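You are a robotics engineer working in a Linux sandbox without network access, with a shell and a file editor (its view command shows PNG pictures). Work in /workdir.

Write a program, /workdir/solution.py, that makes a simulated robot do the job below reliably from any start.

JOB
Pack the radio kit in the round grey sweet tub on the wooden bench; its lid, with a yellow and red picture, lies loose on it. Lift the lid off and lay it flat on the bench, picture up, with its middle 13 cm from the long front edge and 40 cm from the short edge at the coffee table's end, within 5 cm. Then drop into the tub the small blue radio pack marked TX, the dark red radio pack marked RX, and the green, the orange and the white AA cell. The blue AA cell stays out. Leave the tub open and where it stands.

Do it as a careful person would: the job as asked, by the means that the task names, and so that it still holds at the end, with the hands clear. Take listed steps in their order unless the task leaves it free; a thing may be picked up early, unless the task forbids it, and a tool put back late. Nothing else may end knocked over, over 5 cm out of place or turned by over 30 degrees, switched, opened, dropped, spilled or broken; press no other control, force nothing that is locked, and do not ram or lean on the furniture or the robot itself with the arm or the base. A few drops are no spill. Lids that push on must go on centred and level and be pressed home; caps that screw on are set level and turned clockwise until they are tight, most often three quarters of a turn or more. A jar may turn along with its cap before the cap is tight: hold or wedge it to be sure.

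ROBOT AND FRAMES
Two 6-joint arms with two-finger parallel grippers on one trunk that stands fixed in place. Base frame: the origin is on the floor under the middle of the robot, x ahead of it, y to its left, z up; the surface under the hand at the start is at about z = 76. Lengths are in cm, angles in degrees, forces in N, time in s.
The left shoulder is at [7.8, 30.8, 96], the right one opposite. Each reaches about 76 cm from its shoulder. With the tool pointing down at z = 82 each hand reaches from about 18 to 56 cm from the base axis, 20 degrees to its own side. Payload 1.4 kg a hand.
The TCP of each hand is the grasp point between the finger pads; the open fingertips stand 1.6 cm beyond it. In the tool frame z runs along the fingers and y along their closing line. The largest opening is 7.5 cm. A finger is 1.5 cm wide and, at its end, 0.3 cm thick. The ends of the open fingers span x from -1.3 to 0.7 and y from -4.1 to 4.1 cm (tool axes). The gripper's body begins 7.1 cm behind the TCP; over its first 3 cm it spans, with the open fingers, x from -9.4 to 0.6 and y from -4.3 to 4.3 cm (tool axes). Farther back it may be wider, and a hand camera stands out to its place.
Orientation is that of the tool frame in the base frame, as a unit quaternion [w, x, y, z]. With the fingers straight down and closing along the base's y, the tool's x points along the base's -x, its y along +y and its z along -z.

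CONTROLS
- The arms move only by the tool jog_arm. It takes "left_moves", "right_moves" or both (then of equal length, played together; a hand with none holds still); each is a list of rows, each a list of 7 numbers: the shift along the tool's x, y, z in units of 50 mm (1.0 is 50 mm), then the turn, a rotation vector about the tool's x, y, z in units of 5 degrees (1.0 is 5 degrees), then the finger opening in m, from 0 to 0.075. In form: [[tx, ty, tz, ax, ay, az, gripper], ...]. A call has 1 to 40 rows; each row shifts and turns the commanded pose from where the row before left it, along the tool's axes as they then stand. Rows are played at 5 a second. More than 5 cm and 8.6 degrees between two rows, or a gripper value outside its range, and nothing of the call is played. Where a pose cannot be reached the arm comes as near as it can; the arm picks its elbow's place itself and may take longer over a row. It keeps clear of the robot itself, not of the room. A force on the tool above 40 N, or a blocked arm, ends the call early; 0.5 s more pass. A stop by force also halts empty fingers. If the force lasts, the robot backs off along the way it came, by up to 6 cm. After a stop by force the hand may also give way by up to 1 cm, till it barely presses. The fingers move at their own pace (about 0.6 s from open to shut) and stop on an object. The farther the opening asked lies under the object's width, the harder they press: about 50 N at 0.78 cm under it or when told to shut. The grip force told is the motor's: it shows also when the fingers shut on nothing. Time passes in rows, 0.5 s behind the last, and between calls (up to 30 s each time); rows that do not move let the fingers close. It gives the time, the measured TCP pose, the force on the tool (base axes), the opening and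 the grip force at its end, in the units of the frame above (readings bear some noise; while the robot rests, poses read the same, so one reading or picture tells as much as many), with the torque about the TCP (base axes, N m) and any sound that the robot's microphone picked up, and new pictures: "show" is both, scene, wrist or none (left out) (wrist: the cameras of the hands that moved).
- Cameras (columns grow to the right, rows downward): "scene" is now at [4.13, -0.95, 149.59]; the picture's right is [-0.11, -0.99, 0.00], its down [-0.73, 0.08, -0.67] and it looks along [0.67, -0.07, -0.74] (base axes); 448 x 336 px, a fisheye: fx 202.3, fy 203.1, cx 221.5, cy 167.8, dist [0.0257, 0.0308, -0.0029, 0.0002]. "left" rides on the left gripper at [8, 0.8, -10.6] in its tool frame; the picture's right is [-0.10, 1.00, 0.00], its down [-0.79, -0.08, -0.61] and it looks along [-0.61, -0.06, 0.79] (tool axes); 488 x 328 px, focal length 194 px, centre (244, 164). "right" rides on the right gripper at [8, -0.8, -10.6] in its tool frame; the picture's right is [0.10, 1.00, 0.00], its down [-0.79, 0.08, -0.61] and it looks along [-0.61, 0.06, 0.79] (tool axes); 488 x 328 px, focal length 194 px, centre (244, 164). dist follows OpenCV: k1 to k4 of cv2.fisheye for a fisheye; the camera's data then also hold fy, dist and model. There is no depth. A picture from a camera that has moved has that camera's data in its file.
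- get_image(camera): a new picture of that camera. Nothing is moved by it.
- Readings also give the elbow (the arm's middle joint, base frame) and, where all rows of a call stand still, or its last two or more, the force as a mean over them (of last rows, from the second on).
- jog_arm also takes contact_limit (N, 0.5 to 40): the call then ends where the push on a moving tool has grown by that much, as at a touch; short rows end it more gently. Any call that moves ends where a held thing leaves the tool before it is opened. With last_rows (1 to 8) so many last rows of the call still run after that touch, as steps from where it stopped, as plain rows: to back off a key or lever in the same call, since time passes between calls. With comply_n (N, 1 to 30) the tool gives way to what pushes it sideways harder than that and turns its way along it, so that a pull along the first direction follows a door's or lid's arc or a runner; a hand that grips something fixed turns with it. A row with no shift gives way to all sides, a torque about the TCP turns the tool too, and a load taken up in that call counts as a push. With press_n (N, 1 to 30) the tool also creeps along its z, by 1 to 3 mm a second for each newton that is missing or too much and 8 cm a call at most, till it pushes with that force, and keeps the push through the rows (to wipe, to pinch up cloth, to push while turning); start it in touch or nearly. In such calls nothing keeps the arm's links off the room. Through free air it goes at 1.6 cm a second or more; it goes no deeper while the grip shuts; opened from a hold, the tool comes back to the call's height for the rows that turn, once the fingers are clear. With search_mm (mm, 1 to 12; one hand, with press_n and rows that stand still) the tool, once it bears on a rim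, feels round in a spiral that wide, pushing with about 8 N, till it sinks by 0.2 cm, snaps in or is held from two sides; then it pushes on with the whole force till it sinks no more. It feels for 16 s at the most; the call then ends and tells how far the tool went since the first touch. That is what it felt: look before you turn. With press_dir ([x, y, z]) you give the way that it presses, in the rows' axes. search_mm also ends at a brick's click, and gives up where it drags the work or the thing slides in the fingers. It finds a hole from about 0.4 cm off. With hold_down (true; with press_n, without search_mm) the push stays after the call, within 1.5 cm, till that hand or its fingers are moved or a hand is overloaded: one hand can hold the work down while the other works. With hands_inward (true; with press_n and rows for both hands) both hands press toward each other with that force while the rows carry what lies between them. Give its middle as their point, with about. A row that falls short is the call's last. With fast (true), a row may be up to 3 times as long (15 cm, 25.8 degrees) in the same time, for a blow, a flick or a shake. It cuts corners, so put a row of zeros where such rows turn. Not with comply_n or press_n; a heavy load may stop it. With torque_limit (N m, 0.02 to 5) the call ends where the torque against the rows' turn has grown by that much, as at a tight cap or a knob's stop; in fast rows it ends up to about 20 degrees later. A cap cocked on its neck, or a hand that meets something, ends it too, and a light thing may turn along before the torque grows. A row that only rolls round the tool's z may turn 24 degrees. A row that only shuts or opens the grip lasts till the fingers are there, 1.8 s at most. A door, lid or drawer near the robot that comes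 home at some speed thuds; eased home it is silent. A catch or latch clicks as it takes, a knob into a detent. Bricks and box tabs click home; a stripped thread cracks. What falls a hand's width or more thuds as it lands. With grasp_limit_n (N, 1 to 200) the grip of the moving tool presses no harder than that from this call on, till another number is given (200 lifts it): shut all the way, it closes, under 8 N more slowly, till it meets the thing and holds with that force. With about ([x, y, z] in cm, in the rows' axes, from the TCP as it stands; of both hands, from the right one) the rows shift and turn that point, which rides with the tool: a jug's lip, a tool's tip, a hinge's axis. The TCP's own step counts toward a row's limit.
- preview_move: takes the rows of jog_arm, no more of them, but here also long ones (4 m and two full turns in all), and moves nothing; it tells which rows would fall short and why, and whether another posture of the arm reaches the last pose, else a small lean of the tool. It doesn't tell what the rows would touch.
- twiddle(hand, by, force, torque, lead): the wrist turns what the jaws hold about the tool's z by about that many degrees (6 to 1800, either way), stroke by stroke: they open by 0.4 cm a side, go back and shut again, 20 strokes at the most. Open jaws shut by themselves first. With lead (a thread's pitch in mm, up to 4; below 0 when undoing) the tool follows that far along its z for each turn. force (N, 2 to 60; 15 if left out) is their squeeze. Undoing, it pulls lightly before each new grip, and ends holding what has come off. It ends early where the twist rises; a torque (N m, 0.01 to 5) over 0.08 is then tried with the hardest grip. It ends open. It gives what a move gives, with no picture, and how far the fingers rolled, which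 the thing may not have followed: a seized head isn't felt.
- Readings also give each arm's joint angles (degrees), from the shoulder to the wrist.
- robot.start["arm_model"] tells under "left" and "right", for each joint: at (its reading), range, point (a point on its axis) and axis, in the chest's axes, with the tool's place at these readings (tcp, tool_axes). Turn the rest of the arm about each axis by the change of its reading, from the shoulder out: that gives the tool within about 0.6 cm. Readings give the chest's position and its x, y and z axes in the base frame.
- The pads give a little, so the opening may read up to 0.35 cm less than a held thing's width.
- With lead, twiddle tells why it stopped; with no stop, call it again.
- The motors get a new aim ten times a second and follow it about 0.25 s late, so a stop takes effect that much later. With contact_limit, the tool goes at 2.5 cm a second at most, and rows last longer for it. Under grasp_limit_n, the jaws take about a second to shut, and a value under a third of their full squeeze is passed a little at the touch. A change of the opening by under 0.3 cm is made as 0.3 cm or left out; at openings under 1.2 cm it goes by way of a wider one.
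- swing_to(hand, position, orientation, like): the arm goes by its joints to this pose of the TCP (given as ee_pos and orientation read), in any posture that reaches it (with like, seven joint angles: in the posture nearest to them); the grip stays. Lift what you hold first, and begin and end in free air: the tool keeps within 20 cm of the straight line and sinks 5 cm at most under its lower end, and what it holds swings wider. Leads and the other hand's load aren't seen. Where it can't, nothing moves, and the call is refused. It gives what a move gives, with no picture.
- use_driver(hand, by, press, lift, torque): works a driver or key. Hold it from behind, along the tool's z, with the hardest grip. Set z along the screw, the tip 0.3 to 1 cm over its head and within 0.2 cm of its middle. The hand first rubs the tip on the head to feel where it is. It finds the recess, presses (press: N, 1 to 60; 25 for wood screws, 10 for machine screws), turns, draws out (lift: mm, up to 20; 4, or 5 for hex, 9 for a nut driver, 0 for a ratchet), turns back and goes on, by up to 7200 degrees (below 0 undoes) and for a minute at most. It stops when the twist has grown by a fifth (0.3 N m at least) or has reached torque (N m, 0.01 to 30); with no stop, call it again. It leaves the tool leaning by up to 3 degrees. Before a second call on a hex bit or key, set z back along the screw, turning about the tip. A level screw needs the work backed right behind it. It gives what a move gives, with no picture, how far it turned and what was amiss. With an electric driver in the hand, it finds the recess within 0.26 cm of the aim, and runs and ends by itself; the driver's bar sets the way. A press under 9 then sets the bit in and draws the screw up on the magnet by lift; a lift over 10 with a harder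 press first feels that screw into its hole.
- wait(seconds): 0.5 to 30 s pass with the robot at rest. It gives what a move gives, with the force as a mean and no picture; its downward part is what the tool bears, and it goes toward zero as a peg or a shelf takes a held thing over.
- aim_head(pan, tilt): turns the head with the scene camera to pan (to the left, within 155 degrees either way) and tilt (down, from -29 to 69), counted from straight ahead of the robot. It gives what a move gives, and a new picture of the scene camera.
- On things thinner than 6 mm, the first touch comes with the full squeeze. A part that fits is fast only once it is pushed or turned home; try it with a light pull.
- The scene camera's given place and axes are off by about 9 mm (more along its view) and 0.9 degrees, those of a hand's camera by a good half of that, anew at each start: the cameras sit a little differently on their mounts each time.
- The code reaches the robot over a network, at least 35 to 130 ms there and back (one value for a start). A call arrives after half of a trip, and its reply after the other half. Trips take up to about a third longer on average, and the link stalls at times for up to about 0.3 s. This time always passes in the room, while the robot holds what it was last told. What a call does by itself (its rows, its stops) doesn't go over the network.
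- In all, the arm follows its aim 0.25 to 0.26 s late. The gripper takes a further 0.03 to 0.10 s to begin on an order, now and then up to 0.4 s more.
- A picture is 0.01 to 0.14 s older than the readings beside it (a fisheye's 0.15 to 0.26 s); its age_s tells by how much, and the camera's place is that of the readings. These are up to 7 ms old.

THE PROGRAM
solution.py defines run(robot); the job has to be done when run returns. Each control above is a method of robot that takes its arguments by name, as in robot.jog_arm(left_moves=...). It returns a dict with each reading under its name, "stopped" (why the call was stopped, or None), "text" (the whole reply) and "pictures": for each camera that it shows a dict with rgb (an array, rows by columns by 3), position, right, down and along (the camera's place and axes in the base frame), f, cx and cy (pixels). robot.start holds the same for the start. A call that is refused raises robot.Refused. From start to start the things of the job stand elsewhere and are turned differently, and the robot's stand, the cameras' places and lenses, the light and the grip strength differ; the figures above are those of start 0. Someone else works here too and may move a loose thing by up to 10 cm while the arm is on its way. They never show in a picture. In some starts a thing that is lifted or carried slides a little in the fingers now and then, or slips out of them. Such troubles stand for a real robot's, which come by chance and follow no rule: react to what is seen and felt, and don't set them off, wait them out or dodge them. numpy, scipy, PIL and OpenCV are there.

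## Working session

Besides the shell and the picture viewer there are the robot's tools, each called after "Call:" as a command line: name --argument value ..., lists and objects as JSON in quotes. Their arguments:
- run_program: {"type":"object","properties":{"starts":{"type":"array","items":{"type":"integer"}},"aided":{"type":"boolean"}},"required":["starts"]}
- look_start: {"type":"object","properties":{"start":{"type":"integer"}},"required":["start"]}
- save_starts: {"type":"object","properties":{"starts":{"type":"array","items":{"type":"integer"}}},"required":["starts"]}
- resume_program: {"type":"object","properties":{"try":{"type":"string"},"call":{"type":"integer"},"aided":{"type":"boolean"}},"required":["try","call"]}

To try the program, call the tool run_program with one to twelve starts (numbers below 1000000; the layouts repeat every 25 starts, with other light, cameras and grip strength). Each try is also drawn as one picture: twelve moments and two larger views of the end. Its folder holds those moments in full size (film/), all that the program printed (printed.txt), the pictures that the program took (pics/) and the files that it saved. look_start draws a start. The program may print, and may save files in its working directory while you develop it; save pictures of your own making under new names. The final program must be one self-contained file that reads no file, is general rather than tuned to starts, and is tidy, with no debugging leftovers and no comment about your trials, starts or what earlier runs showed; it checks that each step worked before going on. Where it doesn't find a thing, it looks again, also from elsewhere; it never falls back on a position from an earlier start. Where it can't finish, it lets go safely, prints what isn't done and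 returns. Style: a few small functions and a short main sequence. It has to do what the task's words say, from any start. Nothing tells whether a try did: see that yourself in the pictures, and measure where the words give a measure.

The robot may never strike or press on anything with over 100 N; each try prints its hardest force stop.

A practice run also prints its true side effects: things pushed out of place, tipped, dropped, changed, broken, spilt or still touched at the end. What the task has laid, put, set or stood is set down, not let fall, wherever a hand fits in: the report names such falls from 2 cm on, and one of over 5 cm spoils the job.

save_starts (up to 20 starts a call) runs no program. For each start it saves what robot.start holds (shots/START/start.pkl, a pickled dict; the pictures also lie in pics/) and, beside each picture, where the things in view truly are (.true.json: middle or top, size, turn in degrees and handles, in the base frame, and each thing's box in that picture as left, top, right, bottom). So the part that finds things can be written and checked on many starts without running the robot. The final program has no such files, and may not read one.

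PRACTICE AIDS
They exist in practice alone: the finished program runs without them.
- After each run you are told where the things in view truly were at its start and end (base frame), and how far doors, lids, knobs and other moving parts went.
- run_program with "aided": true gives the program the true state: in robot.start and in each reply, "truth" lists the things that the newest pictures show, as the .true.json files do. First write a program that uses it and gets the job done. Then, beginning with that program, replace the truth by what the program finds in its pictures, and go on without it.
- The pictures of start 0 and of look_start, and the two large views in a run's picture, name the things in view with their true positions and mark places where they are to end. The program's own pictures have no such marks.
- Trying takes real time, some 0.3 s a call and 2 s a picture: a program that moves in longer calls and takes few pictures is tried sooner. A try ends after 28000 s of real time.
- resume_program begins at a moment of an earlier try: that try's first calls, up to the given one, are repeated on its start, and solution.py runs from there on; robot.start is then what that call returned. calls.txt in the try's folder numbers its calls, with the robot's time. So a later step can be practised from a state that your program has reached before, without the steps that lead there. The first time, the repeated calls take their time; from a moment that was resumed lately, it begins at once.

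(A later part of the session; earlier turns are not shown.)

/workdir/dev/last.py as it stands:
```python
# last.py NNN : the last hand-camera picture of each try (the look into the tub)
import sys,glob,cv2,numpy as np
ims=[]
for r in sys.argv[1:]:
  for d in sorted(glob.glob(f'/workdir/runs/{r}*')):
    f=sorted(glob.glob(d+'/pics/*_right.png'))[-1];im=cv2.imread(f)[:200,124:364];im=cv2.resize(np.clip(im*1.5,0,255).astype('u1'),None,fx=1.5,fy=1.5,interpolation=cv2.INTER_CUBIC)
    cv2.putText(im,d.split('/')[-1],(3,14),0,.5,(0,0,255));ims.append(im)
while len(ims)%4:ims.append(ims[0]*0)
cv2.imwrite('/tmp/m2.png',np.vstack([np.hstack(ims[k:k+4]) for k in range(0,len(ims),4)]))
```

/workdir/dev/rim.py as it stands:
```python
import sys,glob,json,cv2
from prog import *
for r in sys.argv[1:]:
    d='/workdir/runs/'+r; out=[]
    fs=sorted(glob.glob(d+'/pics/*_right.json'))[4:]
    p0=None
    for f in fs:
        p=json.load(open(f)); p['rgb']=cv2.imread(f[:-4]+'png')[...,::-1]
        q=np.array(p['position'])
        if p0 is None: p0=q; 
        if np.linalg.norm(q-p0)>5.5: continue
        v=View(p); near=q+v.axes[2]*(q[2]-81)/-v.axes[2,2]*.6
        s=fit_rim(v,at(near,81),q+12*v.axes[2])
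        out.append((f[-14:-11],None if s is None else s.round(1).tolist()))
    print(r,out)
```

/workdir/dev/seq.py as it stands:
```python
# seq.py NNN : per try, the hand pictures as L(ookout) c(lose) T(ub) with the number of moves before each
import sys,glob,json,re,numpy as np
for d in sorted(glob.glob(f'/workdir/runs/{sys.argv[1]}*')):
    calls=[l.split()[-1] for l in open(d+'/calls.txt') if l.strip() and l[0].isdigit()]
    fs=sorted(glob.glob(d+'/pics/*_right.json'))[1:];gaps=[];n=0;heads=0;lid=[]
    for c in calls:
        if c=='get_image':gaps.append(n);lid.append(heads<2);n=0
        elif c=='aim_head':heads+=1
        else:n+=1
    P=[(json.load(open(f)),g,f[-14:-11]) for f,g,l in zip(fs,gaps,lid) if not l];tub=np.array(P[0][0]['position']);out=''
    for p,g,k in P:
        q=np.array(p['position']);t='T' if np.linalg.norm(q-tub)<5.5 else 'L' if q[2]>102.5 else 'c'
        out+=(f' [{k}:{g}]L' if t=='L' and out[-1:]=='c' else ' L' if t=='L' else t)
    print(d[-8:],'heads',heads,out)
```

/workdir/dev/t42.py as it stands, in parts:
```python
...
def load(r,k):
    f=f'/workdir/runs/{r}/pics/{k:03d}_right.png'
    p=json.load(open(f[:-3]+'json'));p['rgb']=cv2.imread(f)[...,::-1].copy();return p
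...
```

Call:
run_program --starts '[125,126,127,128,129,130,131,132,133,134,135,136]'

```text
start 125: the program ran to its end; ended at 250 s after 175 calls; force stops 0; side effects: none; picture: runs/038_start125/film.png
truly, at the start (base frame, cm): sweet tub lid middle [40.7, 4.0, 81.3], turned -90.0 degrees; green AA cell middle [32.1, -17.9, 76.7], turned 62.0 degrees; sweet tub middle [43.0, 5.0, 78.5], turned -90.0 degrees; orange AA cell middle [44.5, -24.5, 76.7], turned -150.0 degrees; white AA cell middle [32.5, -26.4, 76.7], turned 111.0 degrees; radio receiver middle [43.5, -12.0, 77.3], turned -90.0 degrees; radio transmitter middle [31.5, -12.0, 77.3], turned -90.0 degrees; radio transmitter power button middle [28.4, -12.0, 78.7], slid to -0.0 (shut 0.0, open 0.2); copy button middle [57.4, -17.1, 79.9], slid to -0.0 (shut 0.0, open 0.2); cable test button middle [58.6, 42.0, 80.5], slid to -0.0 (shut 0.0, open 0.2); backup drive power switch middle [59.6, -14.2, 80.0], turned to -12.0 degrees (shut -12.0, open 12.0); erase button middle [59.4, -7.3, 80.5], slid to -0.0 (shut 0.0, open 0.2); card backup drive middle [59.5, -17.5, 77.8], turned -101.0 degrees; cable tester power switch middle [59.9, 53.1, 80.6], turned to -12.0 degrees (shut -12.0, open 12.0); stop button middle [59.0, -4.7, 80.5], slid to -0.0 (shut 0.0, open 0.2); red memory card middle [61.3, -17.9, 79.5], turned -101.0 degrees
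truly, at the end (base frame, cm): sweet tub lid middle [40.5, 30.2, 76.2], turned -90.0 degrees; test bench top [63.5, -5.0, 76.0], turned -90.0 degrees; sweet tub middle [43.0, 5.0, 78.5], turned -90.0 degrees; radio receiver middle [42.2, 3.8, 77.7], turned -28.0 degrees; radio transmitter middle [39.5, 7.1, 77.7], turned -34.0 degrees; blue AA cell middle [58.0, -45.8, 76.7], turned -55.0 degrees; clear adapter pack middle [61.5, -57.5, 76.8], turned -99.0 degrees; cell test button middle [62.0, -31.4, 78.5], slid to -0.0 (shut 0.0, open 0.2); sponge middle [61.5, -69.0, 77.6]; cell tester middle [63.5, -29.5, 77.6], turned -80.0 degrees
truly, parts that move: radio transmitter power button slides from 0 (shut) to 2 (open) mm: -0 at the start, -0 to -0 on the way, -0 at the end; copy button slides from 0 (shut) to 2 (open) mm: -0 at the start, -0 to -0 on the way, -0 at the end; cable test button slides from 0 (shut) to 2 (open) mm: -0 at the start, -0 to -0 on the way, -0 at the end; backup drive power switch turns from -12 (shut) to 12 (open) degrees: -12 at the start, -12 to -12 on the way, -12 at the end; erase button slides from 0 (shut) to 2 (open) mm: -0 at the start, -0 to -0 on the way, -0 at the end; cable tester power switch turns from -12 (shut) to 12 (open) degrees: -12 at the start, -12 to -12 on the way, -12 at the end; stop button slides from 0 (shut) to 2 (open) mm: -0 at the start, -0 to -0 on the way, -0 at the end; record button slides from 0 (shut) to 2 (open) mm: -0 at the start, -0 to -0 on the way, -0 at the end
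The kit is packed and the lid lies at its place.

start 126: the program ran to its end; ended at 248 s after 175 calls; force stops 0; side effects: none; picture: runs/038_start126/film.png
truly, at the start (base frame, cm): sweet tub lid middle [40.7, 4.0, 81.3], turned -90.0 degrees; green AA cell middle [30.3, -16.4, 76.7], turned -76.0 degrees; sweet tub middle [43.0, 5.0, 78.5], turned -90.0 degrees; white AA cell middle [43.9, -24.9, 76.7], turned 34.0 degrees; radio receiver middle [43.5, -12.0, 77.3], turned -90.0 degrees; radio transmitter middle [31.5, -12.0, 77.3], turned -90.0 degrees; radio transmitter power button middle [28.4, -12.0, 78.7], slid to -0.0 (shut 0.0, open 0.2); copy button middle [57.4, -17.1, 79.9], slid to -0.0 (shut 0.0, open 0.2); backup drive power switch middle [59.6, -14.2, 80.0], turned to -12.0 degrees (shut -12.0, open 12.0); card backup drive middle [59.5, -17.5, 77.8], turned -101.0 degrees; cable test button middle [58.6, 42.0, 80.5], slid to -0.0 (shut 0.0, open 0.2); red memory card middle [61.3, -17.9, 79.5], turned -101.0 degrees; erase button middle [59.4, -7.3, 80.5], slid to -0.0 (shut 0.0, open 0.2); stop button middle [59.0, -4.7, 80.5], slid to -0.0 (shut 0.0, open 0.2); cell test button middle [62.0, -31.4, 78.5], slid to -0.0 (shut 0.0, open 0.2); tone generator power switch middle [58.4, 26.7, 80.4], turned to -12.0 degrees (shut -12.0, open 12.0)
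truly, at the end (base frame, cm): sweet tub lid middle [39.9, 30.8, 76.2], turned -91.0 degrees; test bench top [63.5, -5.0, 76.0], turned -90.0 degrees; sweet tub middle [43.0, 5.0, 78.5], turned -90.0 degrees; radio receiver middle [42.6, 4.5, 78.0], turned 10.0 degrees; radio transmitter middle [40.4, 7.5, 77.7], turned -45.0 degrees; blue AA cell middle [58.0, -45.8, 76.7], turned -55.0 degrees; clear adapter pack middle [61.5, -57.5, 76.8], turned -99.0 degrees; cell test button middle [62.0, -31.4, 78.5], slid to -0.0 (shut 0.0, open 0.2); sponge middle [61.5, -69.0, 77.6]; cell tester middle [63.5, -29.5, 77.6], turned -80.0 degrees
truly, parts that move: radio transmitter power button slides from 0 (shut) to 2 (open) mm: -0 at the start, -0 to -0 on the way, -0 at the end; copy button slides from 0 (shut) to 2 (open) mm: -0 at the start, -0 to -0 on the way, -0 at the end; backup drive power switch turns from -12 (shut) to 12 (open) degrees: -12 at the start, -12 to -12 on the way, -12 at the end; cable test button slides from 0 (shut) to 2 (open) mm: -0 at the start, -0 to -0 on the way, -0 at the end; erase button slides from 0 (shut) to 2 (open) mm: -0 at the start, -0 to -0 on the way, -0 at the end; stop button slides from 0 (shut) to 2 (open) mm: -0 at the start, -0 to -0 on the way, -0 at the end; cell test button slides from 0 (shut) to 2 (open) mm: -0 at the start, -0 to -0 on the way, -0 at the end; tone generator power switch turns from -12 (shut) to 12 (open) degrees: -12 at the start, -12 to -12 on the way, -12 at the end
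The kit is packed and the lid lies at its place.

start 127: the program ran to its end; ended at 232 s after 157 calls; force stops 0; side effects: none; picture: runs/038_start127/film.png
truly, at the start (base frame, cm): sweet tub lid middle [45.7, 4.0, 81.3], turned -90.0 degrees; green AA cell middle [37.8, -23.3, 76.7], turned -129.0 degrees; sweet tub middle [48.0, 5.0, 78.5], turned -90.0 degrees; orange AA cell middle [51.2, -31.1, 76.7], turned -92.0 degrees; white AA cell middle [36.6, -30.2, 76.7], turned -176.0 degrees; radio receiver middle [48.5, -12.0, 77.3], turned -90.0 degrees; radio transmitter middle [36.5, -12.0, 77.3], turned -90.0 degrees; copy button middle [62.4, -17.1, 79.9], slid to -0.0 (shut 0.0, open 0.2); cable test button middle [63.6, 42.0, 80.5], slid to -0.0 (shut 0.0, open 0.2); backup drive power switch middle [64.6, -14.2, 80.0], turned to -12.0 degrees (shut -12.0, open 12.0); card backup drive middle [64.5, -17.5, 77.8], turned -101.0 degrees; red memory card middle [66.3, -17.9, 79.5], turned -101.0 degrees; tone generator power switch middle [63.4, 26.7, 80.4], turned to -12.0 degrees (shut -12.0, open 12.0); cable tester power switch middle [64.9, 53.1, 80.6], turned to -12.0 degrees (shut -12.0, open 12.0); cell test button middle [67.0, -31.4, 78.5], slid to -0.0 (shut 0.0, open 0.2); erase button middle [64.4, -7.3, 80.5], slid to -0.0 (shut 0.0, open 0.2)
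truly, at the end (base frame, cm): sweet tub lid middle [44.8, 31.2, 76.2], turned -91.0 degrees; sweet tub middle [48.0, 5.0, 78.5], turned -90.0 degrees; radio receiver middle [48.6, 4.3, 77.7], turned -50.0 degrees; radio transmitter middle [45.5, 8.0, 77.7], turned -46.0 degrees; blue AA cell middle [63.0, -45.8, 76.7], turned -55.0 degrees; clear adapter pack middle [66.5, -57.5, 76.8], turned -99.0 degrees
truly, parts that move: copy button slides from 0 (shut) to 2 (open) mm: -0 at the start, -0 to -0 on the way, -0 at the end; cable test button slides from 0 (shut) to 2 (open) mm: -0 at the start, -0 to -0 on the way, -0 at the end; backup drive power switch turns from -12 (shut) to 12 (open) degrees: -12 at the start, -12 to -12 on the way, -12 at the end; tone generator power switch turns from -12 (shut) to 12 (open) degrees: -12 at the start, -12 to -12 on the way, -12 at the end; cable tester power switch turns from -12 (shut) to 12 (open) degrees: -12 at the start, -12 to -12 on the way, -12 at the end; cell test button slides from 0 (shut) to 2 (open) mm: -0 at the start, -0 to -0 on the way, -0 at the end; erase button slides from 0 (shut) to 2 (open) mm: -0 at the start, -0 to -0 on the way, -0 at the end; stop button slides from 0 (shut) to 2 (open) mm: -0 at the start, -0 to -0 on the way, -0 at the end
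The kit is packed and the lid lies at its place.

start 128: the program ran to its end; ended at 232 s after 160 calls; force stops 0; side effects: none; picture: runs/038_start128/film.png
truly, at the start (base frame, cm): sweet tub lid middle [45.7, -1.0, 81.3], turned -90.0 degrees; green AA cell middle [43.2, -36.1, 76.7], turned -16.0 degrees; sweet tub middle [48.0, 0.0, 78.5], turned -90.0 degrees; orange AA cell middle [55.3, -28.8, 76.7], turned -64.0 degrees; white AA cell middle [55.9, -19.8, 76.7], turned 17.0 degrees; radio receiver middle [48.5, -17.0, 77.3], turned -90.0 degrees; radio transmitter middle [36.5, -17.0, 77.3], turned -90.0 degrees; cable test button middle [63.6, 37.0, 80.5], slid to -0.0 (shut 0.0, open 0.2); backup drive power switch middle [64.6, -19.2, 80.0], turned to -12.0 degrees (shut -12.0, open 12.0); cable tester power switch middle [64.9, 48.1, 80.6], turned to -12.0 degrees (shut -12.0, open 12.0); card backup drive middle [64.5, -22.5, 77.8], turned -101.0 degrees; erase button middle [64.4, -12.3, 80.5], slid to -0.0 (shut 0.0, open 0.2); red memory card middle [66.3, -22.9, 79.5], turned -101.0 degrees; stop button middle [64.0, -9.7, 80.5], slid to -0.0 (shut 0.0, open 0.2); record button middle [63.6, -7.1, 80.5], slid to -0.0 (shut 0.0, open 0.2); cable tester middle [67.2, 42.0, 78.2], turned -97.0 degrees
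truly, at the end (base frame, cm): sweet tub lid middle [44.4, 24.7, 76.2], turned -88.0 degrees; sweet tub middle [48.0, 0.0, 78.5], turned -90.0 degrees; orange AA cell middle [50.0, -2.5, 77.1], turned -51.0 degrees; white AA cell middle [50.0, -4.3, 77.1], turned 129.0 degrees; radio receiver middle [48.4, -0.7, 77.7], turned -50.0 degrees; radio transmitter middle [45.8, 2.5, 77.7], turned -52.0 degrees; blue AA cell middle [63.0, -50.8, 76.7], turned -55.0 degrees; clear adapter pack middle [66.5, -62.5, 76.8], turned -99.0 degrees
truly, parts that move: cable test button slides from 0 (shut) to 2 (open) mm: -0 at the start, -0 to -0 on the way, -0 at the end; backup drive power switch turns from -12 (shut) to 12 (open) degrees: -12 at the start, -12 to -12 on the way, -12 at the end; cable tester power switch turns from -12 (shut) to 12 (open) degrees: -12 at the start, -12 to -12 on the way, -12 at the end; erase button slides from 0 (shut) to 2 (open) mm: -0 at the start, -0 to -0 on the way, -0 at the end; stop button slides from 0 (shut) to 2 (open) mm: -0 at the start, -0 to -0 on the way, -0 at the end; record button slides from 0 (shut) to 2 (open) mm: -0 at the start, -0 to -0 on the way, -0 at the end; recorder power switch turns from -12 (shut) to 12 (open) degrees: -12 at the start, -12 to -12 on the way, -12 at the end; copy button slides from 0 (shut) to 2 (open) mm: -0 at the start, -0 to -0 on the way, -0 at the end
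The kit is packed and the lid lies at its place.

start 129: the program ran to its end; ended at 236 s after 166 calls; force stops 0; side effects: none; picture: runs/038_start129/film.png
truly, at the start (base frame, cm): sweet tub lid middle [45.7, 4.0, 81.3], turned -90.0 degrees; green AA cell middle [40.5, -31.6, 76.7], turned 40.0 degrees; sweet tub middle [48.0, 5.0, 78.5], turned -90.0 degrees; orange AA cell middle [40.0, -23.2, 76.7], turned 155.0 degrees; white AA cell middle [51.2, -34.9, 76.7], turned -3.0 degrees; radio receiver middle [48.5, -12.0, 77.3], turned -90.0 degrees; radio transmitter middle [36.5, -12.0, 77.3], turned -90.0 degrees; radio transmitter power button middle [33.4, -12.0, 78.7], slid to -0.0 (shut 0.0, open 0.2); copy button middle [62.4, -17.1, 79.9], slid to -0.0 (shut 0.0, open 0.2); backup drive power switch middle [64.6, -14.2, 80.0], turned to -12.0 degrees (shut -12.0, open 12.0); cable test button middle [63.6, 42.0, 80.5], slid to -0.0 (shut 0.0, open 0.2); card backup drive middle [64.5, -17.5, 77.8], turned -101.0 degrees; red memory card middle [66.3, -17.9, 79.5], turned -101.0 degrees; erase button middle [64.4, -7.3, 80.5], slid to -0.0 (shut 0.0, open 0.2); cell tester middle [68.5, -29.5, 77.6], turned -80.0 degrees; cable tester power switch middle [64.9, 53.1, 80.6], turned to -12.0 degrees (shut -12.0, open 12.0)
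truly, at the end (base frame, cm): sweet tub lid middle [45.4, 28.0, 76.2], turned -91.0 degrees; test bench top [68.5, -5.0, 76.0], turned -90.0 degrees; sweet tub middle [46.5, 5.6, 78.5], turned -80.0 degrees; radio receiver middle [46.6, 4.8, 77.7], turned -37.0 degrees; radio transmitter middle [43.1, 7.2, 77.7], turned -34.0 degrees; blue AA cell middle [63.0, -45.8, 76.7], turned -55.0 degrees; clear adapter pack middle [66.5, -57.5, 76.8], turned -99.0 degrees
truly, parts that move: radio transmitter power button slides from 0 (shut) to 2 (open) mm: -0 at the start, -0 to -0 on the way, -0 at the end; copy button slides from 0 (shut) to 2 (open) mm: -0 at the start, -0 to -0 on the way, -0 at the end; backup drive power switch turns from -12 (shut) to 12 (open) degrees: -12 at the start, -12 to -12 on the way, -12 at the end; cable test button slides from 0 (shut) to 2 (open) mm: -0 at the start, -0 to -0 on the way, -0 at the end; erase button slides from 0 (shut) to 2 (open) mm: -0 at the start, -0 to -0 on the way, -0 at the end; cable tester power switch turns from -12 (shut) to 12 (open) degrees: -12 at the start, -12 to -12 on the way, -12 at the end; stop button slides from 0 (shut) to 2 (open) mm: -0 at the start, -0 to -0 on the way, -0 at the end; record button slides from 0 (shut) to 2 (open) mm: -0 at the start, -0 to -0 on the way, -0 at the end
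The kit is packed and the lid lies at its place.

start 130: the program ran to its end; ended at 244 s after 164 calls; force stops 0; side effects: none; picture: runs/038_start130/film.png
truly, at the start (base frame, cm): sweet tub lid middle [40.7, 4.0, 81.3], turned -90.0 degrees; green AA cell middle [28.9, -32.8, 76.7], turned 15.0 degrees; sweet tub middle [43.0, 5.0, 78.5], turned -90.0 degrees; orange AA cell middle [45.1, -32.8, 76.7], turned -142.0 degrees; white AA cell middle [36.5, -30.1, 76.7], turned -21.0 degrees; radio receiver middle [43.5, -12.0, 77.3], turned -90.0 degrees; radio transmitter middle [31.5, -12.0, 77.3], turned -90.0 degrees; radio transmitter power button middle [28.4, -12.0, 78.7], slid to -0.0 (shut 0.0, open 0.2); copy button middle [57.4, -17.1, 79.9], slid to -0.0 (shut 0.0, open 0.2); cable test button middle [58.6, 42.0, 80.5], slid to -0.0 (shut 0.0, open 0.2); backup drive power switch middle [59.6, -14.2, 80.0], turned to -12.0 degrees (shut -12.0, open 12.0); card backup drive middle [59.5, -17.5, 77.8], turned -101.0 degrees; red memory card middle [61.3, -17.9, 79.5], turned -101.0 degrees; tone generator power switch middle [58.4, 26.7, 80.4], turned to -12.0 degrees (shut -12.0, open 12.0); erase button middle [59.4, -7.3, 80.5], slid to -0.0 (shut 0.0, open 0.2); cell test button middle [62.0, -31.4, 78.5], slid to -0.0 (shut 0.0, open 0.2)
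truly, at the end (base frame, cm): sweet tub lid middle [40.1, 29.4, 76.2], turned -89.0 degrees; test bench top [63.5, -5.0, 76.0], turned -90.0 degrees; sweet tub middle [43.0, 5.0, 78.5], turned -90.0 degrees; radio receiver middle [42.9, 4.1, 77.7], turned -41.0 degrees; radio transmitter middle [39.9, 6.8, 77.7], turned -43.0 degrees; blue AA cell middle [58.0, -45.8, 76.7], turned -55.0 degrees; clear adapter pack middle [61.5, -57.5, 76.8], turned -99.0 degrees; cell test button middle [62.0, -31.4, 78.5], slid to -0.0 (shut 0.0, open 0.2); sponge middle [61.5, -69.0, 77.6]; cell tester middle [63.5, -29.5, 77.6], turned -80.0 degrees
truly, parts that move: radio transmitter power button slides from 0 (shut) to 2 (open) mm: -0 at the start, -0 to -0 on the way, -0 at the end; copy button slides from 0 (shut) to 2 (open) mm: -0 at the start, -0 to -0 on the way, -0 at the end; cable test button slides from 0 (shut) to 2 (open) mm: -0 at the start, -0 to -0 on the way, -0 at the end; backup drive power switch turns from -12 (shut) to 12 (open) degrees: -12 at the start, -12 to -12 on the way, -12 at the end; tone generator power switch turns from -12 (shut) to 12 (open) degrees: -12 at the start, -12 to -12 on the way, -12 at the end; erase button slides from 0 (shut) to 2 (open) mm: -0 at the start, -0 to -0 on the way, -0 at the end; cell test button slides from 0 (shut) to 2 (open) mm: -0 at the start, -0 to -0 on the way, -0 at the end; stop button slides from 0 (shut) to 2 (open) mm: -0 at the start, -0 to -0 on the way, -0 at the end
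The kit is packed and the lid lies at its place.

start 131: the program ran to its end; ended at 229 s after 157 calls; force stops 0; side effects: none; picture: runs/038_start131/film.png
truly, at the start (base frame, cm): sweet tub lid middle [45.7, 4.0, 81.3], turned -90.0 degrees; green AA cell middle [42.7, -20.4, 76.7], turned -27.0 degrees; sweet tub middle [48.0, 5.0, 78.5], turned -90.0 degrees; orange AA cell middle [57.0, -28.6, 76.7], turned 77.0 degrees; white AA cell middle [46.5, -27.5, 76.7], turned -173.0 degrees; radio receiver middle [48.5, -12.0, 77.3], turned -90.0 degrees; radio transmitter middle [36.5, -12.0, 77.3], turned -90.0 degrees; copy button middle [62.4, -17.1, 79.9], slid to -0.0 (shut 0.0, open 0.2); cable test button middle [63.6, 42.0, 80.5], slid to -0.0 (shut 0.0, open 0.2); backup drive power switch middle [64.6, -14.2, 80.0], turned to -12.0 degrees (shut -12.0, open 12.0); card backup drive middle [64.5, -17.5, 77.8], turned -101.0 degrees; red memory card middle [66.3, -17.9, 79.5], turned -101.0 degrees; erase button middle [64.4, -7.3, 80.5], slid to -0.0 (shut 0.0, open 0.2); cable tester power switch middle [64.9, 53.1, 80.6], turned to -12.0 degrees (shut -12.0, open 12.0); cell test button middle [67.0, -31.4, 78.5], slid to -0.0 (shut 0.0, open 0.2); tone generator power switch middle [63.4, 26.7, 80.4], turned to -12.0 degrees (shut -12.0, open 12.0)
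truly, at the end (base frame, cm): sweet tub lid middle [45.4, 29.5, 76.2], turned -87.0 degrees; sweet tub middle [48.0, 5.0, 78.5], turned -90.0 degrees; orange AA cell middle [49.3, 1.1, 77.1], turned 132.0 degrees; radio receiver middle [48.0, 4.4, 77.7], turned -46.0 degrees; radio transmitter middle [44.7, 7.3, 77.7], turned -45.0 degrees; blue AA cell middle [63.0, -45.8, 76.7], turned -55.0 degrees; clear adapter pack middle [66.5, -57.5, 76.8], turned -99.0 degrees
truly, parts that move: copy button slides from 0 (shut) to 2 (open) mm: -0 at the start, -0 to -0 on the way, -0 at the end; cable test button slides from 0 (shut) to 2 (open) mm: -0 at the start, -0 to -0 on the way, -0 at the end; backup drive power switch turns from -12 (shut) to 12 (open) degrees: -12 at the start, -12 to -12 on the way, -12 at the end; erase button slides from 0 (shut) to 2 (open) mm: -0 at the start, -0 to -0 on the way, -0 at the end; cable tester power switch turns from -12 (shut) to 12 (open) degrees: -12 at the start, -12 to -12 on the way, -12 at the end; cell test button slides from 0 (shut) to 2 (open) mm: -0 at the start, -0 to -0 on the way, -0 at the end; tone generator power switch turns from -12 (shut) to 12 (open) degrees: -12 at the start, -12 to -12 on the way, -12 at the end; stop button slides from 0 (shut) to 2 (open) mm: -0 at the start, -0 to -0 on the way, -0 at the end
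The kit is packed and the lid lies at its place.

start 132: the program ran to its end; ended at 213 s after 150 calls; force stops 0; side effects: none; picture: runs/038_start132/film.png
truly, at the start (base frame, cm): sweet tub lid middle [40.7, 4.0, 81.3], turned -90.0 degrees; green AA cell middle [28.6, -18.1, 76.7], turned -37.0 degrees; sweet tub middle [43.0, 5.0, 78.5], turned -90.0 degrees; orange AA cell middle [43.2, -24.9, 76.7], turned 134.0 degrees; white AA cell middle [37.5, -33.3, 76.7], turned 106.0 degrees; radio receiver middle [43.5, -12.0, 77.3], turned -90.0 degrees; radio transmitter middle [31.5, -12.0, 77.3], turned -90.0 degrees; copy button middle [57.4, -17.1, 79.9], slid to -0.0 (shut 0.0, open 0.2); cable test button middle [58.6, 42.0, 80.5], slid to -0.0 (shut 0.0, open 0.2); backup drive power switch middle [59.6, -14.2, 80.0], turned to -12.0 degrees (shut -12.0, open 12.0); erase button middle [59.4, -7.3, 80.5], slid to -0.0 (shut 0.0, open 0.2); card backup drive middle [59.5, -17.5, 77.8], turned -101.0 degrees; stop button middle [59.0, -4.7, 80.5], slid to -0.0 (shut 0.0, open 0.2); tone generator power switch middle [58.4, 26.7, 80.4], turned to -12.0 degrees (shut -12.0, open 12.0); red memory card middle [61.3, -17.9, 79.5], turned -101.0 degrees; record button middle [58.6, -2.1, 80.5], slid to -0.0 (shut 0.0, open 0.2)
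truly, at the end (base frame, cm): sweet tub lid middle [40.1, 30.5, 76.2], turned -89.0 degrees; test bench top [63.5, -5.0, 76.0], turned -90.0 degrees; sweet tub middle [43.0, 5.0, 78.5], turned -90.0 degrees; white AA cell middle [44.5, 0.3, 78.0], turned 132.0 degrees; radio receiver middle [42.2, 4.1, 77.7], turned -48.0 degrees; radio transmitter middle [39.9, 7.5, 77.7], turned -50.0 degrees; blue AA cell middle [58.0, -45.8, 76.7], turned -55.0 degrees; clear adapter pack middle [61.5, -57.5, 76.8], turned -99.0 degrees; cell test button middle [62.0, -31.4, 78.5], slid to -0.0 (shut 0.0, open 0.2); sponge middle [61.5, -69.0, 77.6]; cell tester middle [63.5, -29.5, 77.6], turned -80.0 degrees
truly, parts that move: copy button slides from 0 (shut) to 2 (open) mm: -0 at the start, -0 to -0 on the way, -0 at the end; cable test button slides from 0 (shut) to 2 (open) mm: -0 at the start, -0 to -0 on the way, -0 at the end; backup drive power switch turns from -12 (shut) to 12 (open) degrees: -12 at the start, -12 to -12 on the way, -12 at the end; erase button slides from 0 (shut) to 2 (open) mm: -0 at the start, -0 to -0 on the way, -0 at the end; stop button slides from 0 (shut) to 2 (open) mm: -0 at the start, -0 to -0 on the way, -0 at the end; tone generator power switch turns from -12 (shut) to 12 (open) degrees: -12 at the start, -12 to -12 on the way, -12 at the end; record button slides from 0 (shut) to 2 (open) mm: -0 at the start, -0 to -0 on the way, -0 at the end; recorder power switch turns from -12 (shut) to 12 (open) degrees: -12 at the start, -12 to -12 on the way, -12 at the end
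The kit is packed and the lid lies at its place.

start 133: the program ran to its end; ended at 235 s after 156 calls; force stops 0; side effects: none; picture: runs/038_start133/film.png
truly, at the start (base frame, cm): sweet tub lid middle [45.7, -1.0, 81.3], turned -90.0 degrees; green AA cell middle [37.0, -31.4, 76.7], turned -124.0 degrees; sweet tub middle [48.0, 0.0, 78.5], turned -90.0 degrees; orange AA cell middle [49.3, -32.2, 76.7], turned 155.0 degrees; white AA cell middle [44.1, -38.5, 76.7], turned 66.0 degrees; radio receiver middle [48.5, -17.0, 77.3], turned -90.0 degrees; radio transmitter middle [36.5, -17.0, 77.3], turned -90.0 degrees; radio transmitter power button middle [33.4, -17.0, 78.7], slid to -0.0 (shut 0.0, open 0.2); copy button middle [62.4, -22.1, 79.9], slid to -0.0 (shut 0.0, open 0.2); backup drive power switch middle [64.6, -19.2, 80.0], turned to -12.0 degrees (shut -12.0, open 12.0); cable test button middle [63.6, 37.0, 80.5], slid to -0.0 (shut 0.0, open 0.2); erase button middle [64.4, -12.3, 80.5], slid to -0.0 (shut 0.0, open 0.2); card backup drive middle [64.5, -22.5, 77.8], turned -101.0 degrees; stop button middle [64.0, -9.7, 80.5], slid to -0.0 (shut 0.0, open 0.2); red memory card middle [66.3, -22.9, 79.5], turned -101.0 degrees; record button middle [63.6, -7.1, 80.5], slid to -0.0 (shut 0.0, open 0.2)
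truly, at the end (base frame, cm): sweet tub lid middle [44.9, 25.9, 76.2], turned -91.0 degrees; sweet tub middle [48.0, 0.0, 78.5], turned -90.0 degrees; radio receiver middle [48.2, -0.7, 77.7], turned -55.0 degrees; radio transmitter middle [45.8, 2.9, 77.7], turned -56.0 degrees; blue AA cell middle [63.0, -50.8, 76.7], turned -55.0 degrees; cell test button middle [67.0, -36.4, 78.5], slid to -0.0 (shut 0.0, open 0.2); clear adapter pack middle [66.5, -62.5, 76.8], turned -99.0 degrees
truly, parts that move: radio transmitter power button slides from 0 (shut) to 2 (open) mm: -0 at the start, -0 to -0 on the way, -0 at the end; copy button slides from 0 (shut) to 2 (open) mm: -0 at the start, -0 to -0 on the way, -0 at the end; backup drive power switch turns from -12 (shut) to 12 (open) degrees: -12 at the start, -12 to -12 on the way, -12 at the end; cable test button slides from 0 (shut) to 2 (open) mm: -0 at the start, -0 to -0 on the way, -0 at the end; erase button slides from 0 (shut) to 2 (open) mm: -0 at the start, -0 to -0 on the way, -0 at the end; stop button slides from 0 (shut) to 2 (open) mm: -0 at the start, -0 to -0 on the way, -0 at the end; record button slides from 0 (shut) to 2 (open) mm: -0 at the start, -0 to -0 on the way, -0 at the end; recorder power switch turns from -12 (shut) to 12 (open) degrees: -12 at the start, -12 to -12 on the way, -12 at the end
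The kit is packed and the lid lies at its place.

start 134: the program ran to its end; ended at 226 s after 154 calls; force stops 0; side effects: none; picture: runs/038_start134/film.png
truly, at the start (base frame, cm): sweet tub lid middle [45.7, 4.0, 81.3], turned -90.0 degrees; green AA cell middle [49.7, -26.8, 76.7], turned -121.0 degrees; sweet tub middle [48.0, 5.0, 78.5], turned -90.0 degrees; orange AA cell middle [43.0, -23.6, 76.7], turned 57.0 degrees; white AA cell middle [34.9, -17.1, 76.7], turned 75.0 degrees; radio receiver middle [48.5, -12.0, 77.3], turned -90.0 degrees; radio transmitter middle [36.5, -12.0, 77.3], turned -90.0 degrees; backup drive power switch middle [64.6, -14.2, 80.0], turned to -12.0 degrees (shut -12.0, open 12.0); card backup drive middle [64.5, -17.5, 77.8], turned -101.0 degrees; red memory card middle [66.3, -17.9, 79.5], turned -101.0 degrees; cable test button middle [63.6, 42.0, 80.5], slid to -0.0 (shut 0.0, open 0.2); cell test button middle [67.0, -31.4, 78.5], slid to -0.0 (shut 0.0, open 0.2); record button middle [63.6, -2.1, 80.5], slid to -0.0 (shut 0.0, open 0.2); cable tester power switch middle [64.9, 53.1, 80.6], turned to -12.0 degrees (shut -12.0, open 12.0); recorder power switch middle [63.3, 0.6, 80.6], turned to -12.0 degrees (shut -12.0, open 12.0); tone generator power switch middle [63.4, 26.7, 80.4], turned to -12.0 degrees (shut -12.0, open 12.0)
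truly, at the end (base frame, cm): sweet tub lid middle [44.7, 32.7, 76.2], turned -89.0 degrees; test bench top [68.5, -5.0, 76.0], turned -90.0 degrees; sweet tub middle [48.0, 5.0, 78.5], turned -90.0 degrees; radio receiver middle [48.2, 4.2, 77.7], turned -49.0 degrees; radio transmitter middle [45.0, 7.5, 77.7], turned -45.0 degrees; blue AA cell middle [63.0, -45.8, 76.7], turned -55.0 degrees; clear adapter pack middle [66.5, -57.5, 76.8], turned -99.0 degrees
truly, parts that move: backup drive power switch turns from -12 (shut) to 12 (open) degrees: -12 at the start, -12 to -12 on the way, -12 at the end; cable test button slides from 0 (shut) to 2 (open) mm: -0 at the start, -0 to -0 on the way, -0 at the end; cell test button slides from 0 (shut) to 2 (open) mm: -0 at the start, -0 to -0 on the way, -0 at the end; record button slides from 0 (shut) to 2 (open) mm: -0 at the start, -0 to -0 on the way, -0 at the end; cable tester power switch turns from -12 (shut) to 12 (open) degrees: -12 at the start, -12 to -12 on the way, -12 at the end; recorder power switch turns from -12 (shut) to 12 (open) degrees: -12 at the start, -12 to -12 on the way, -12 at the end; tone generator power switch turns from -12 (shut) to 12 (open) degrees: -12 at the start, -12 to -12 on the way, -12 at the end; stop button slides from 0 (shut) to 2 (open) mm: -0 at the start, -0 to -0 on the way, -0 at the end
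The kit is packed and the lid lies at its place.

start 135: the program ran to its end; ended at 215 s after 152 calls; force stops 0; side effects: none; picture: runs/038_start135/film.png
truly, at the start (base frame, cm): sweet tub lid middle [40.7, -1.0, 81.3], turned -90.0 degrees; green AA cell middle [29.6, -25.3, 76.7], turned 98.0 degrees; sweet tub middle [43.0, 0.0, 78.5], turned -90.0 degrees; orange AA cell middle [50.7, -33.1, 76.7], turned 98.0 degrees; white AA cell middle [31.7, -33.3, 76.7], turned -114.0 degrees; radio receiver middle [43.5, -17.0, 77.3], turned -90.0 degrees; radio transmitter middle [31.5, -17.0, 77.3], turned -90.0 degrees; radio transmitter power button middle [28.4, -17.0, 78.7], slid to -0.0 (shut 0.0, open 0.2); copy button middle [57.4, -22.1, 79.9], slid to -0.0 (shut 0.0, open 0.2); backup drive power switch middle [59.6, -19.2, 80.0], turned to -12.0 degrees (shut -12.0, open 12.0); card backup drive middle [59.5, -22.5, 77.8], turned -101.0 degrees; cable test button middle [58.6, 37.0, 80.5], slid to -0.0 (shut 0.0, open 0.2); red memory card middle [61.3, -22.9, 79.5], turned -101.0 degrees; erase button middle [59.4, -12.3, 80.5], slid to -0.0 (shut 0.0, open 0.2); stop button middle [59.0, -9.7, 80.5], slid to -0.0 (shut 0.0, open 0.2); cable tester power switch middle [59.9, 48.1, 80.6], turned to -12.0 degrees (shut -12.0, open 12.0)
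truly, at the end (base frame, cm): sweet tub lid middle [40.5, 25.0, 76.2], turned -89.0 degrees; green AA cell middle [46.3, -5.2, 77.1], turned 127.0 degrees; sweet tub middle [42.9, 0.2, 78.5], turned -90.0 degrees; radio receiver middle [42.2, -0.5, 77.7], turned -46.0 degrees; radio transmitter middle [39.8, 2.6, 77.7], turned -49.0 degrees; blue AA cell middle [58.0, -50.8, 76.7], turned -55.0 degrees; cell test button middle [62.0, -36.4, 78.5], slid to -0.0 (shut 0.0, open 0.2); clear adapter pack middle [61.5, -62.5, 76.8], turned -99.0 degrees; cell tester middle [63.5, -34.5, 77.6], turned -80.0 degrees; copy button middle [57.4, -22.1, 79.9], slid to -0.0 (shut 0.0, open 0.2); card backup drive middle [59.5, -22.5, 77.8], turned -101.0 degrees; red memory card middle [61.3, -22.9, 79.5], turned -101.0 degrees
truly, parts that move: radio transmitter power button slides from 0 (shut) to 2 (open) mm: -0 at the start, -0 to -0 on the way, -0 at the end; copy button slides from 0 (shut) to 2 (open) mm: -0 at the start, -0 to -0 on the way, -0 at the end; backup drive power switch turns from -12 (shut) to 12 (open) degrees: -12 at the start, -12 to -12 on the way, -12 at the end; cable test button slides from 0 (shut) to 2 (open) mm: -0 at the start, -0 to -0 on the way, -0 at the end; erase button slides from 0 (shut) to 2 (open) mm: -0 at the start, -0 to -0 on the way, -0 at the end; stop button slides from 0 (shut) to 2 (open) mm: -0 at the start, -0 to -0 on the way, -0 at the end; cable tester power switch turns from -12 (shut) to 12 (open) degrees: -12 at the start, -12 to -12 on the way, -12 at the end; cell test button slides from 0 (shut) to 2 (open) mm: -0 at the start, -0 to -0 on the way, -0 at the end
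The kit is packed and the lid lies at its place.

start 136: the program ran to its end; ended at 231 s after 151 calls; force stops 0; side effects: none; picture: runs/038_start136/film.png
truly, at the start (base frame, cm): sweet tub lid middle [45.7, 4.0, 81.3], turned -90.0 degrees; green AA cell middle [36.5, -32.7, 76.7], turned 149.0 degrees; sweet tub middle [48.0, 5.0, 78.5], turned -90.0 degrees; white AA cell middle [51.6, -29.9, 76.7], turned -32.0 degrees; radio receiver middle [48.5, -12.0, 77.3], turned -90.0 degrees; radio transmitter middle [36.5, -12.0, 77.3], turned -90.0 degrees; copy button middle [62.4, -17.1, 79.9], slid to -0.0 (shut 0.0, open 0.2); backup drive power switch middle [64.6, -14.2, 80.0], turned to -12.0 degrees (shut -12.0, open 12.0); cable test button middle [63.6, 42.0, 80.5], slid to -0.0 (shut 0.0, open 0.2); card backup drive middle [64.5, -17.5, 77.8], turned -101.0 degrees; red memory card middle [66.3, -17.9, 79.5], turned -101.0 degrees; erase button middle [64.4, -7.3, 80.5], slid to -0.0 (shut 0.0, open 0.2); stop button middle [64.0, -4.7, 80.5], slid to -0.0 (shut 0.0, open 0.2); tone generator power switch middle [63.4, 26.7, 80.4], turned to -12.0 degrees (shut -12.0, open 12.0); cable tester power switch middle [64.9, 53.1, 80.6], turned to -12.0 degrees (shut -12.0, open 12.0); record button middle [63.6, -2.1, 80.5], slid to -0.0 (shut 0.0, open 0.2)
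truly, at the end (base frame, cm): sweet tub lid middle [44.9, 30.4, 76.2], turned -87.0 degrees; test bench top [68.5, -5.0, 76.0], turned -90.0 degrees; sweet tub middle [48.0, 5.0, 78.5], turned -90.0 degrees; radio receiver middle [48.8, 4.7, 77.7], turned -49.0 degrees; radio transmitter middle [46.0, 7.8, 77.7], turned -52.0 degrees; blue AA cell middle [63.0, -45.8, 76.7], turned -55.0 degrees; clear adapter pack middle [66.5, -57.5, 76.8], turned -99.0 degrees
truly, parts that move: copy button slides from 0 (shut) to 2 (open) mm: -0 at the start, -0 to -0 on the way, -0 at the end; backup drive power switch turns from -12 (shut) to 12 (open) degrees: -12 at the start, -12 to -12 on the way, -12 at the end; cable test button slides from 0 (shut) to 2 (open) mm: -0 at the start, -0 to -0 on the way, -0 at the end; erase button slides from 0 (shut) to 2 (open) mm: -0 at the start, -0 to -0 on the way, -0 at the end; stop button slides from 0 (shut) to 2 (open) mm: -0 at the start, -0 to -0 on the way, -0 at the end; tone generator power switch turns from -12 (shut) to 12 (open) degrees: -12 at the start, -12 to -12 on the way, -12 at the end; cable tester power switch turns from -12 (shut) to 12 (open) degrees: -12 at the start, -12 to -12 on the way, -12 at the end; record button slides from 0 (shut) to 2 (open) mm: -0 at the start, -0 to -0 on the way, -0 at the end
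The kit is packed and the lid lies at its place.
```

```bash
cd /workdir/dev && python last.py 038; python seq.py 038; python led.py 038; python rim.py 038_start129
```

```text
start125 heads 3 T LcccTT Lccc [088:6]LcccTT Lcc [127:2]LcccTT LcccTT LcccTT
start126 heads 3 T LcccTT LcccTT LcccTT LcccTT LcccTT LcccTT
start127 heads 3 T LcccTT LcccTT Lccc [111:2]LcccTT LcccTT LcccTT
start128 heads 3 T LcccTT L LcccTT LcccTT LcccTT L LcccTT
start129 heads 3 T LcccTT LcccTT LcccTT LcccTT LccccccTT
start130 heads 3 T LcccTT LcccTT Lccc [111:2]L L LcccTT LcccTT LcccTT
start131 heads 3 T LcccTT L LcccTT L LcccTT LcccTT LcccTT
start132 heads 3 T LcccTT LcccTT LcccTT LcccTT LcccTT
start133 heads 3 T LcccTT L LcccTT LcccTT LcccTT LcccTT
start134 heads 3 TT LcccTT LcccTT LcccTT LcccTT LcccTT
start135 heads 3 T LcccTT LcccTT LcccTT LcccTT LcccTT
start136 heads 3 T LcccTT LcccTT LcccTT LcccTT LcccTT
038_start129 [('042', [47.8, 4.7, 81.7]), ('060', [47.9, 4.8, 81.8]), ('070', [48.1, 4.7, 81.9]), ('088', [48.0, 4.8, 81.9]), ('097', [48.0, 4.9, 81.9]), ('115', [48.0, 4.8, 81.9]), ('127', [48.1, 4.8, 81.9]), ('144', [48.0, 4.8, 81.8]), ('152', [48.0, 4.8, 81.9]), ('184', [46.5, 5.4, 81.8]), ('192', [46.5, 5.4, 81.9])]
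```

View /tmp/m2.png

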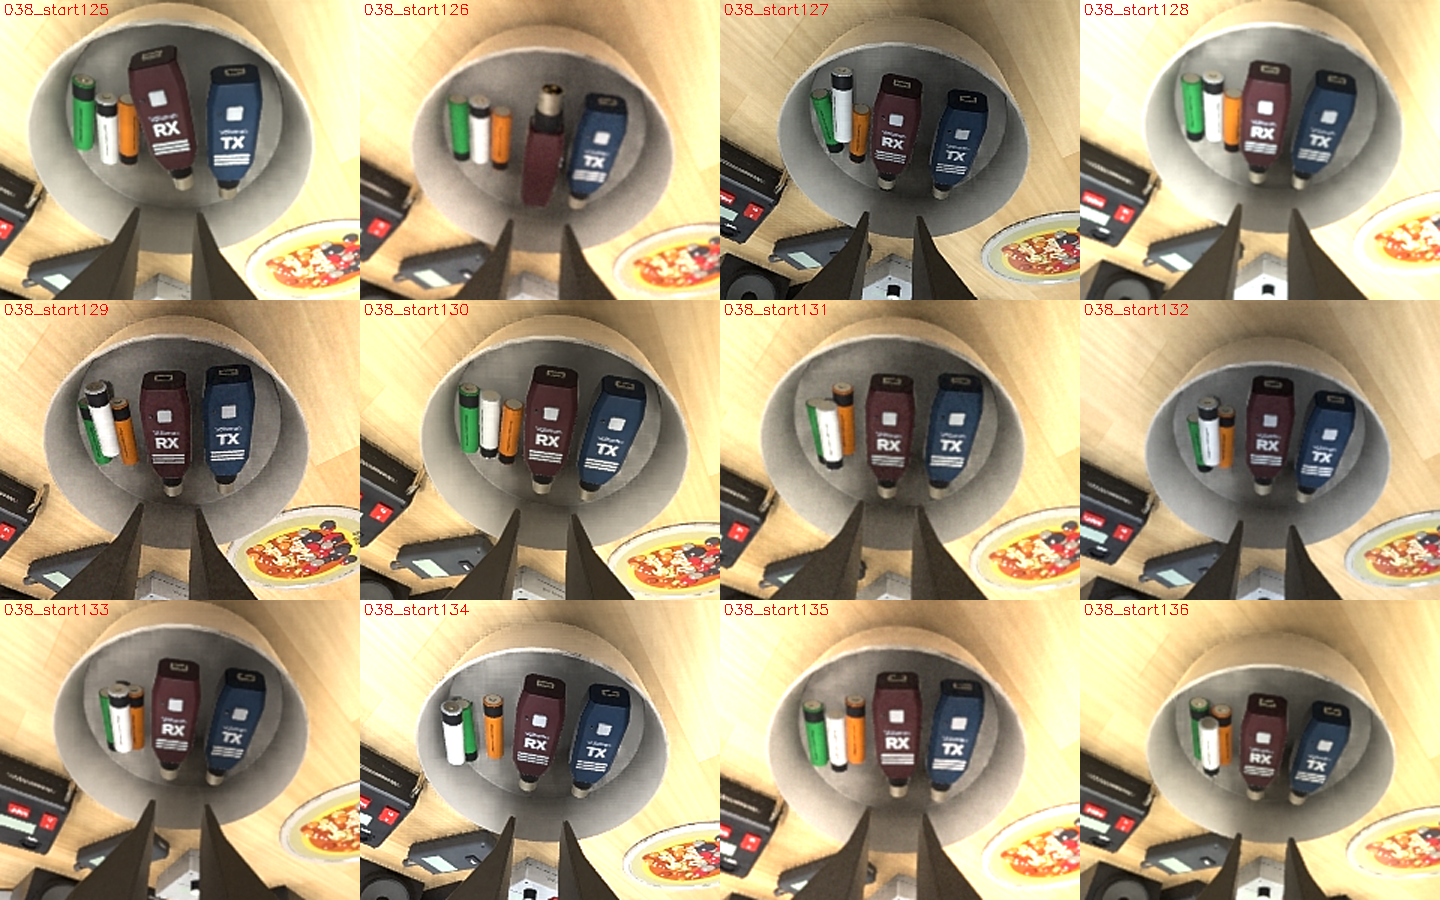

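```bash
cd /workdir/dev && python - <<'E'
import cv2,glob,numpy as np,json
rows=[]
for r,lo,n in (('038_start129',152,10),('038_start126',70,15),('038_start125',70,10)):
    fs=[f for f in sorted(glob.glob(f'/workdir/runs/{r}/pics/*_right.png')) if int(f[-13:-10])>=lo][:n];ims=[]
    for f in fs:
        im=cv2.resize(cv2.imread(f),(305,205));cv2.putText(im,r[-3:]+' '+f[-13:-10],(3,12),0,.45,(0,0,255));ims.append(im)
        if '129' in r: print(f[-13:-10],json.load(open(f[:-3]+'json'))['position'])
    for k in range(0,n,5): rows.append(np.hstack(ims[k:k+5]))
cv2.imwrite('/tmp/m3.png',np.vstack(rows))
E
sed -n 128,166p ../runs/038_start129/calls.txt | tr '\n' ';'
```

```text
152 [37.64, -5.3, 95.88]
155 [25.29, -26.4, 107.96]
157 [42.53, -8.11, 93.36]
160 [47.25, -9.07, 88.43]
167 [47.42, -3.58, 84.04]
171 [52.07, -20.52, 95.31]
174 [52.75, -22.81, 91.09]
176 [51.82, -24.1, 87.9]
184 [37.39, -5.22, 97.03]
192 [36.24, -4.57, 96.68]
128 182.4 s get_image;129 185.6 s jog_arm;130 185.7 s get_image;131 188.8 s jog_arm;132 188.8 s get_image;133 190.5 s jog_arm;134 191.5 s jog_arm;135 191.5 s get_image;136 193.6 s jog_arm;137 194.6 s jog_arm;138 195.6 s jog_arm;139 196.5 s jog_arm;140 197.5 s jog_arm;141 197.5 s get_image;142 199.4 s jog_arm;143 203.4 s jog_arm;144 204.3 s jog_arm;145 204.4 s get_image;146 205.8 s jog_arm;147 205.9 s get_image;148 207.6 s jog_arm;149 207.7 s get_image;150 209.5 s jog_arm;151 210.9 s jog_arm;152 212.3 s jog_arm;153 214.3 s jog_arm;154 215.5 s jog_arm;155 219.6 s jog_arm;156 219.7 s get_image;157 221.6 s jog_arm;158 223.5 s jog_arm;159 225.0 s jog_arm;160 226.2 s jog_arm;161 227.7 s jog_arm;162 228.7 s jog_arm;163 230.2 s jog_arm;164 230.3 s get_image;165 235.1 s jog_arm;166 236.1 s aim_head;
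```

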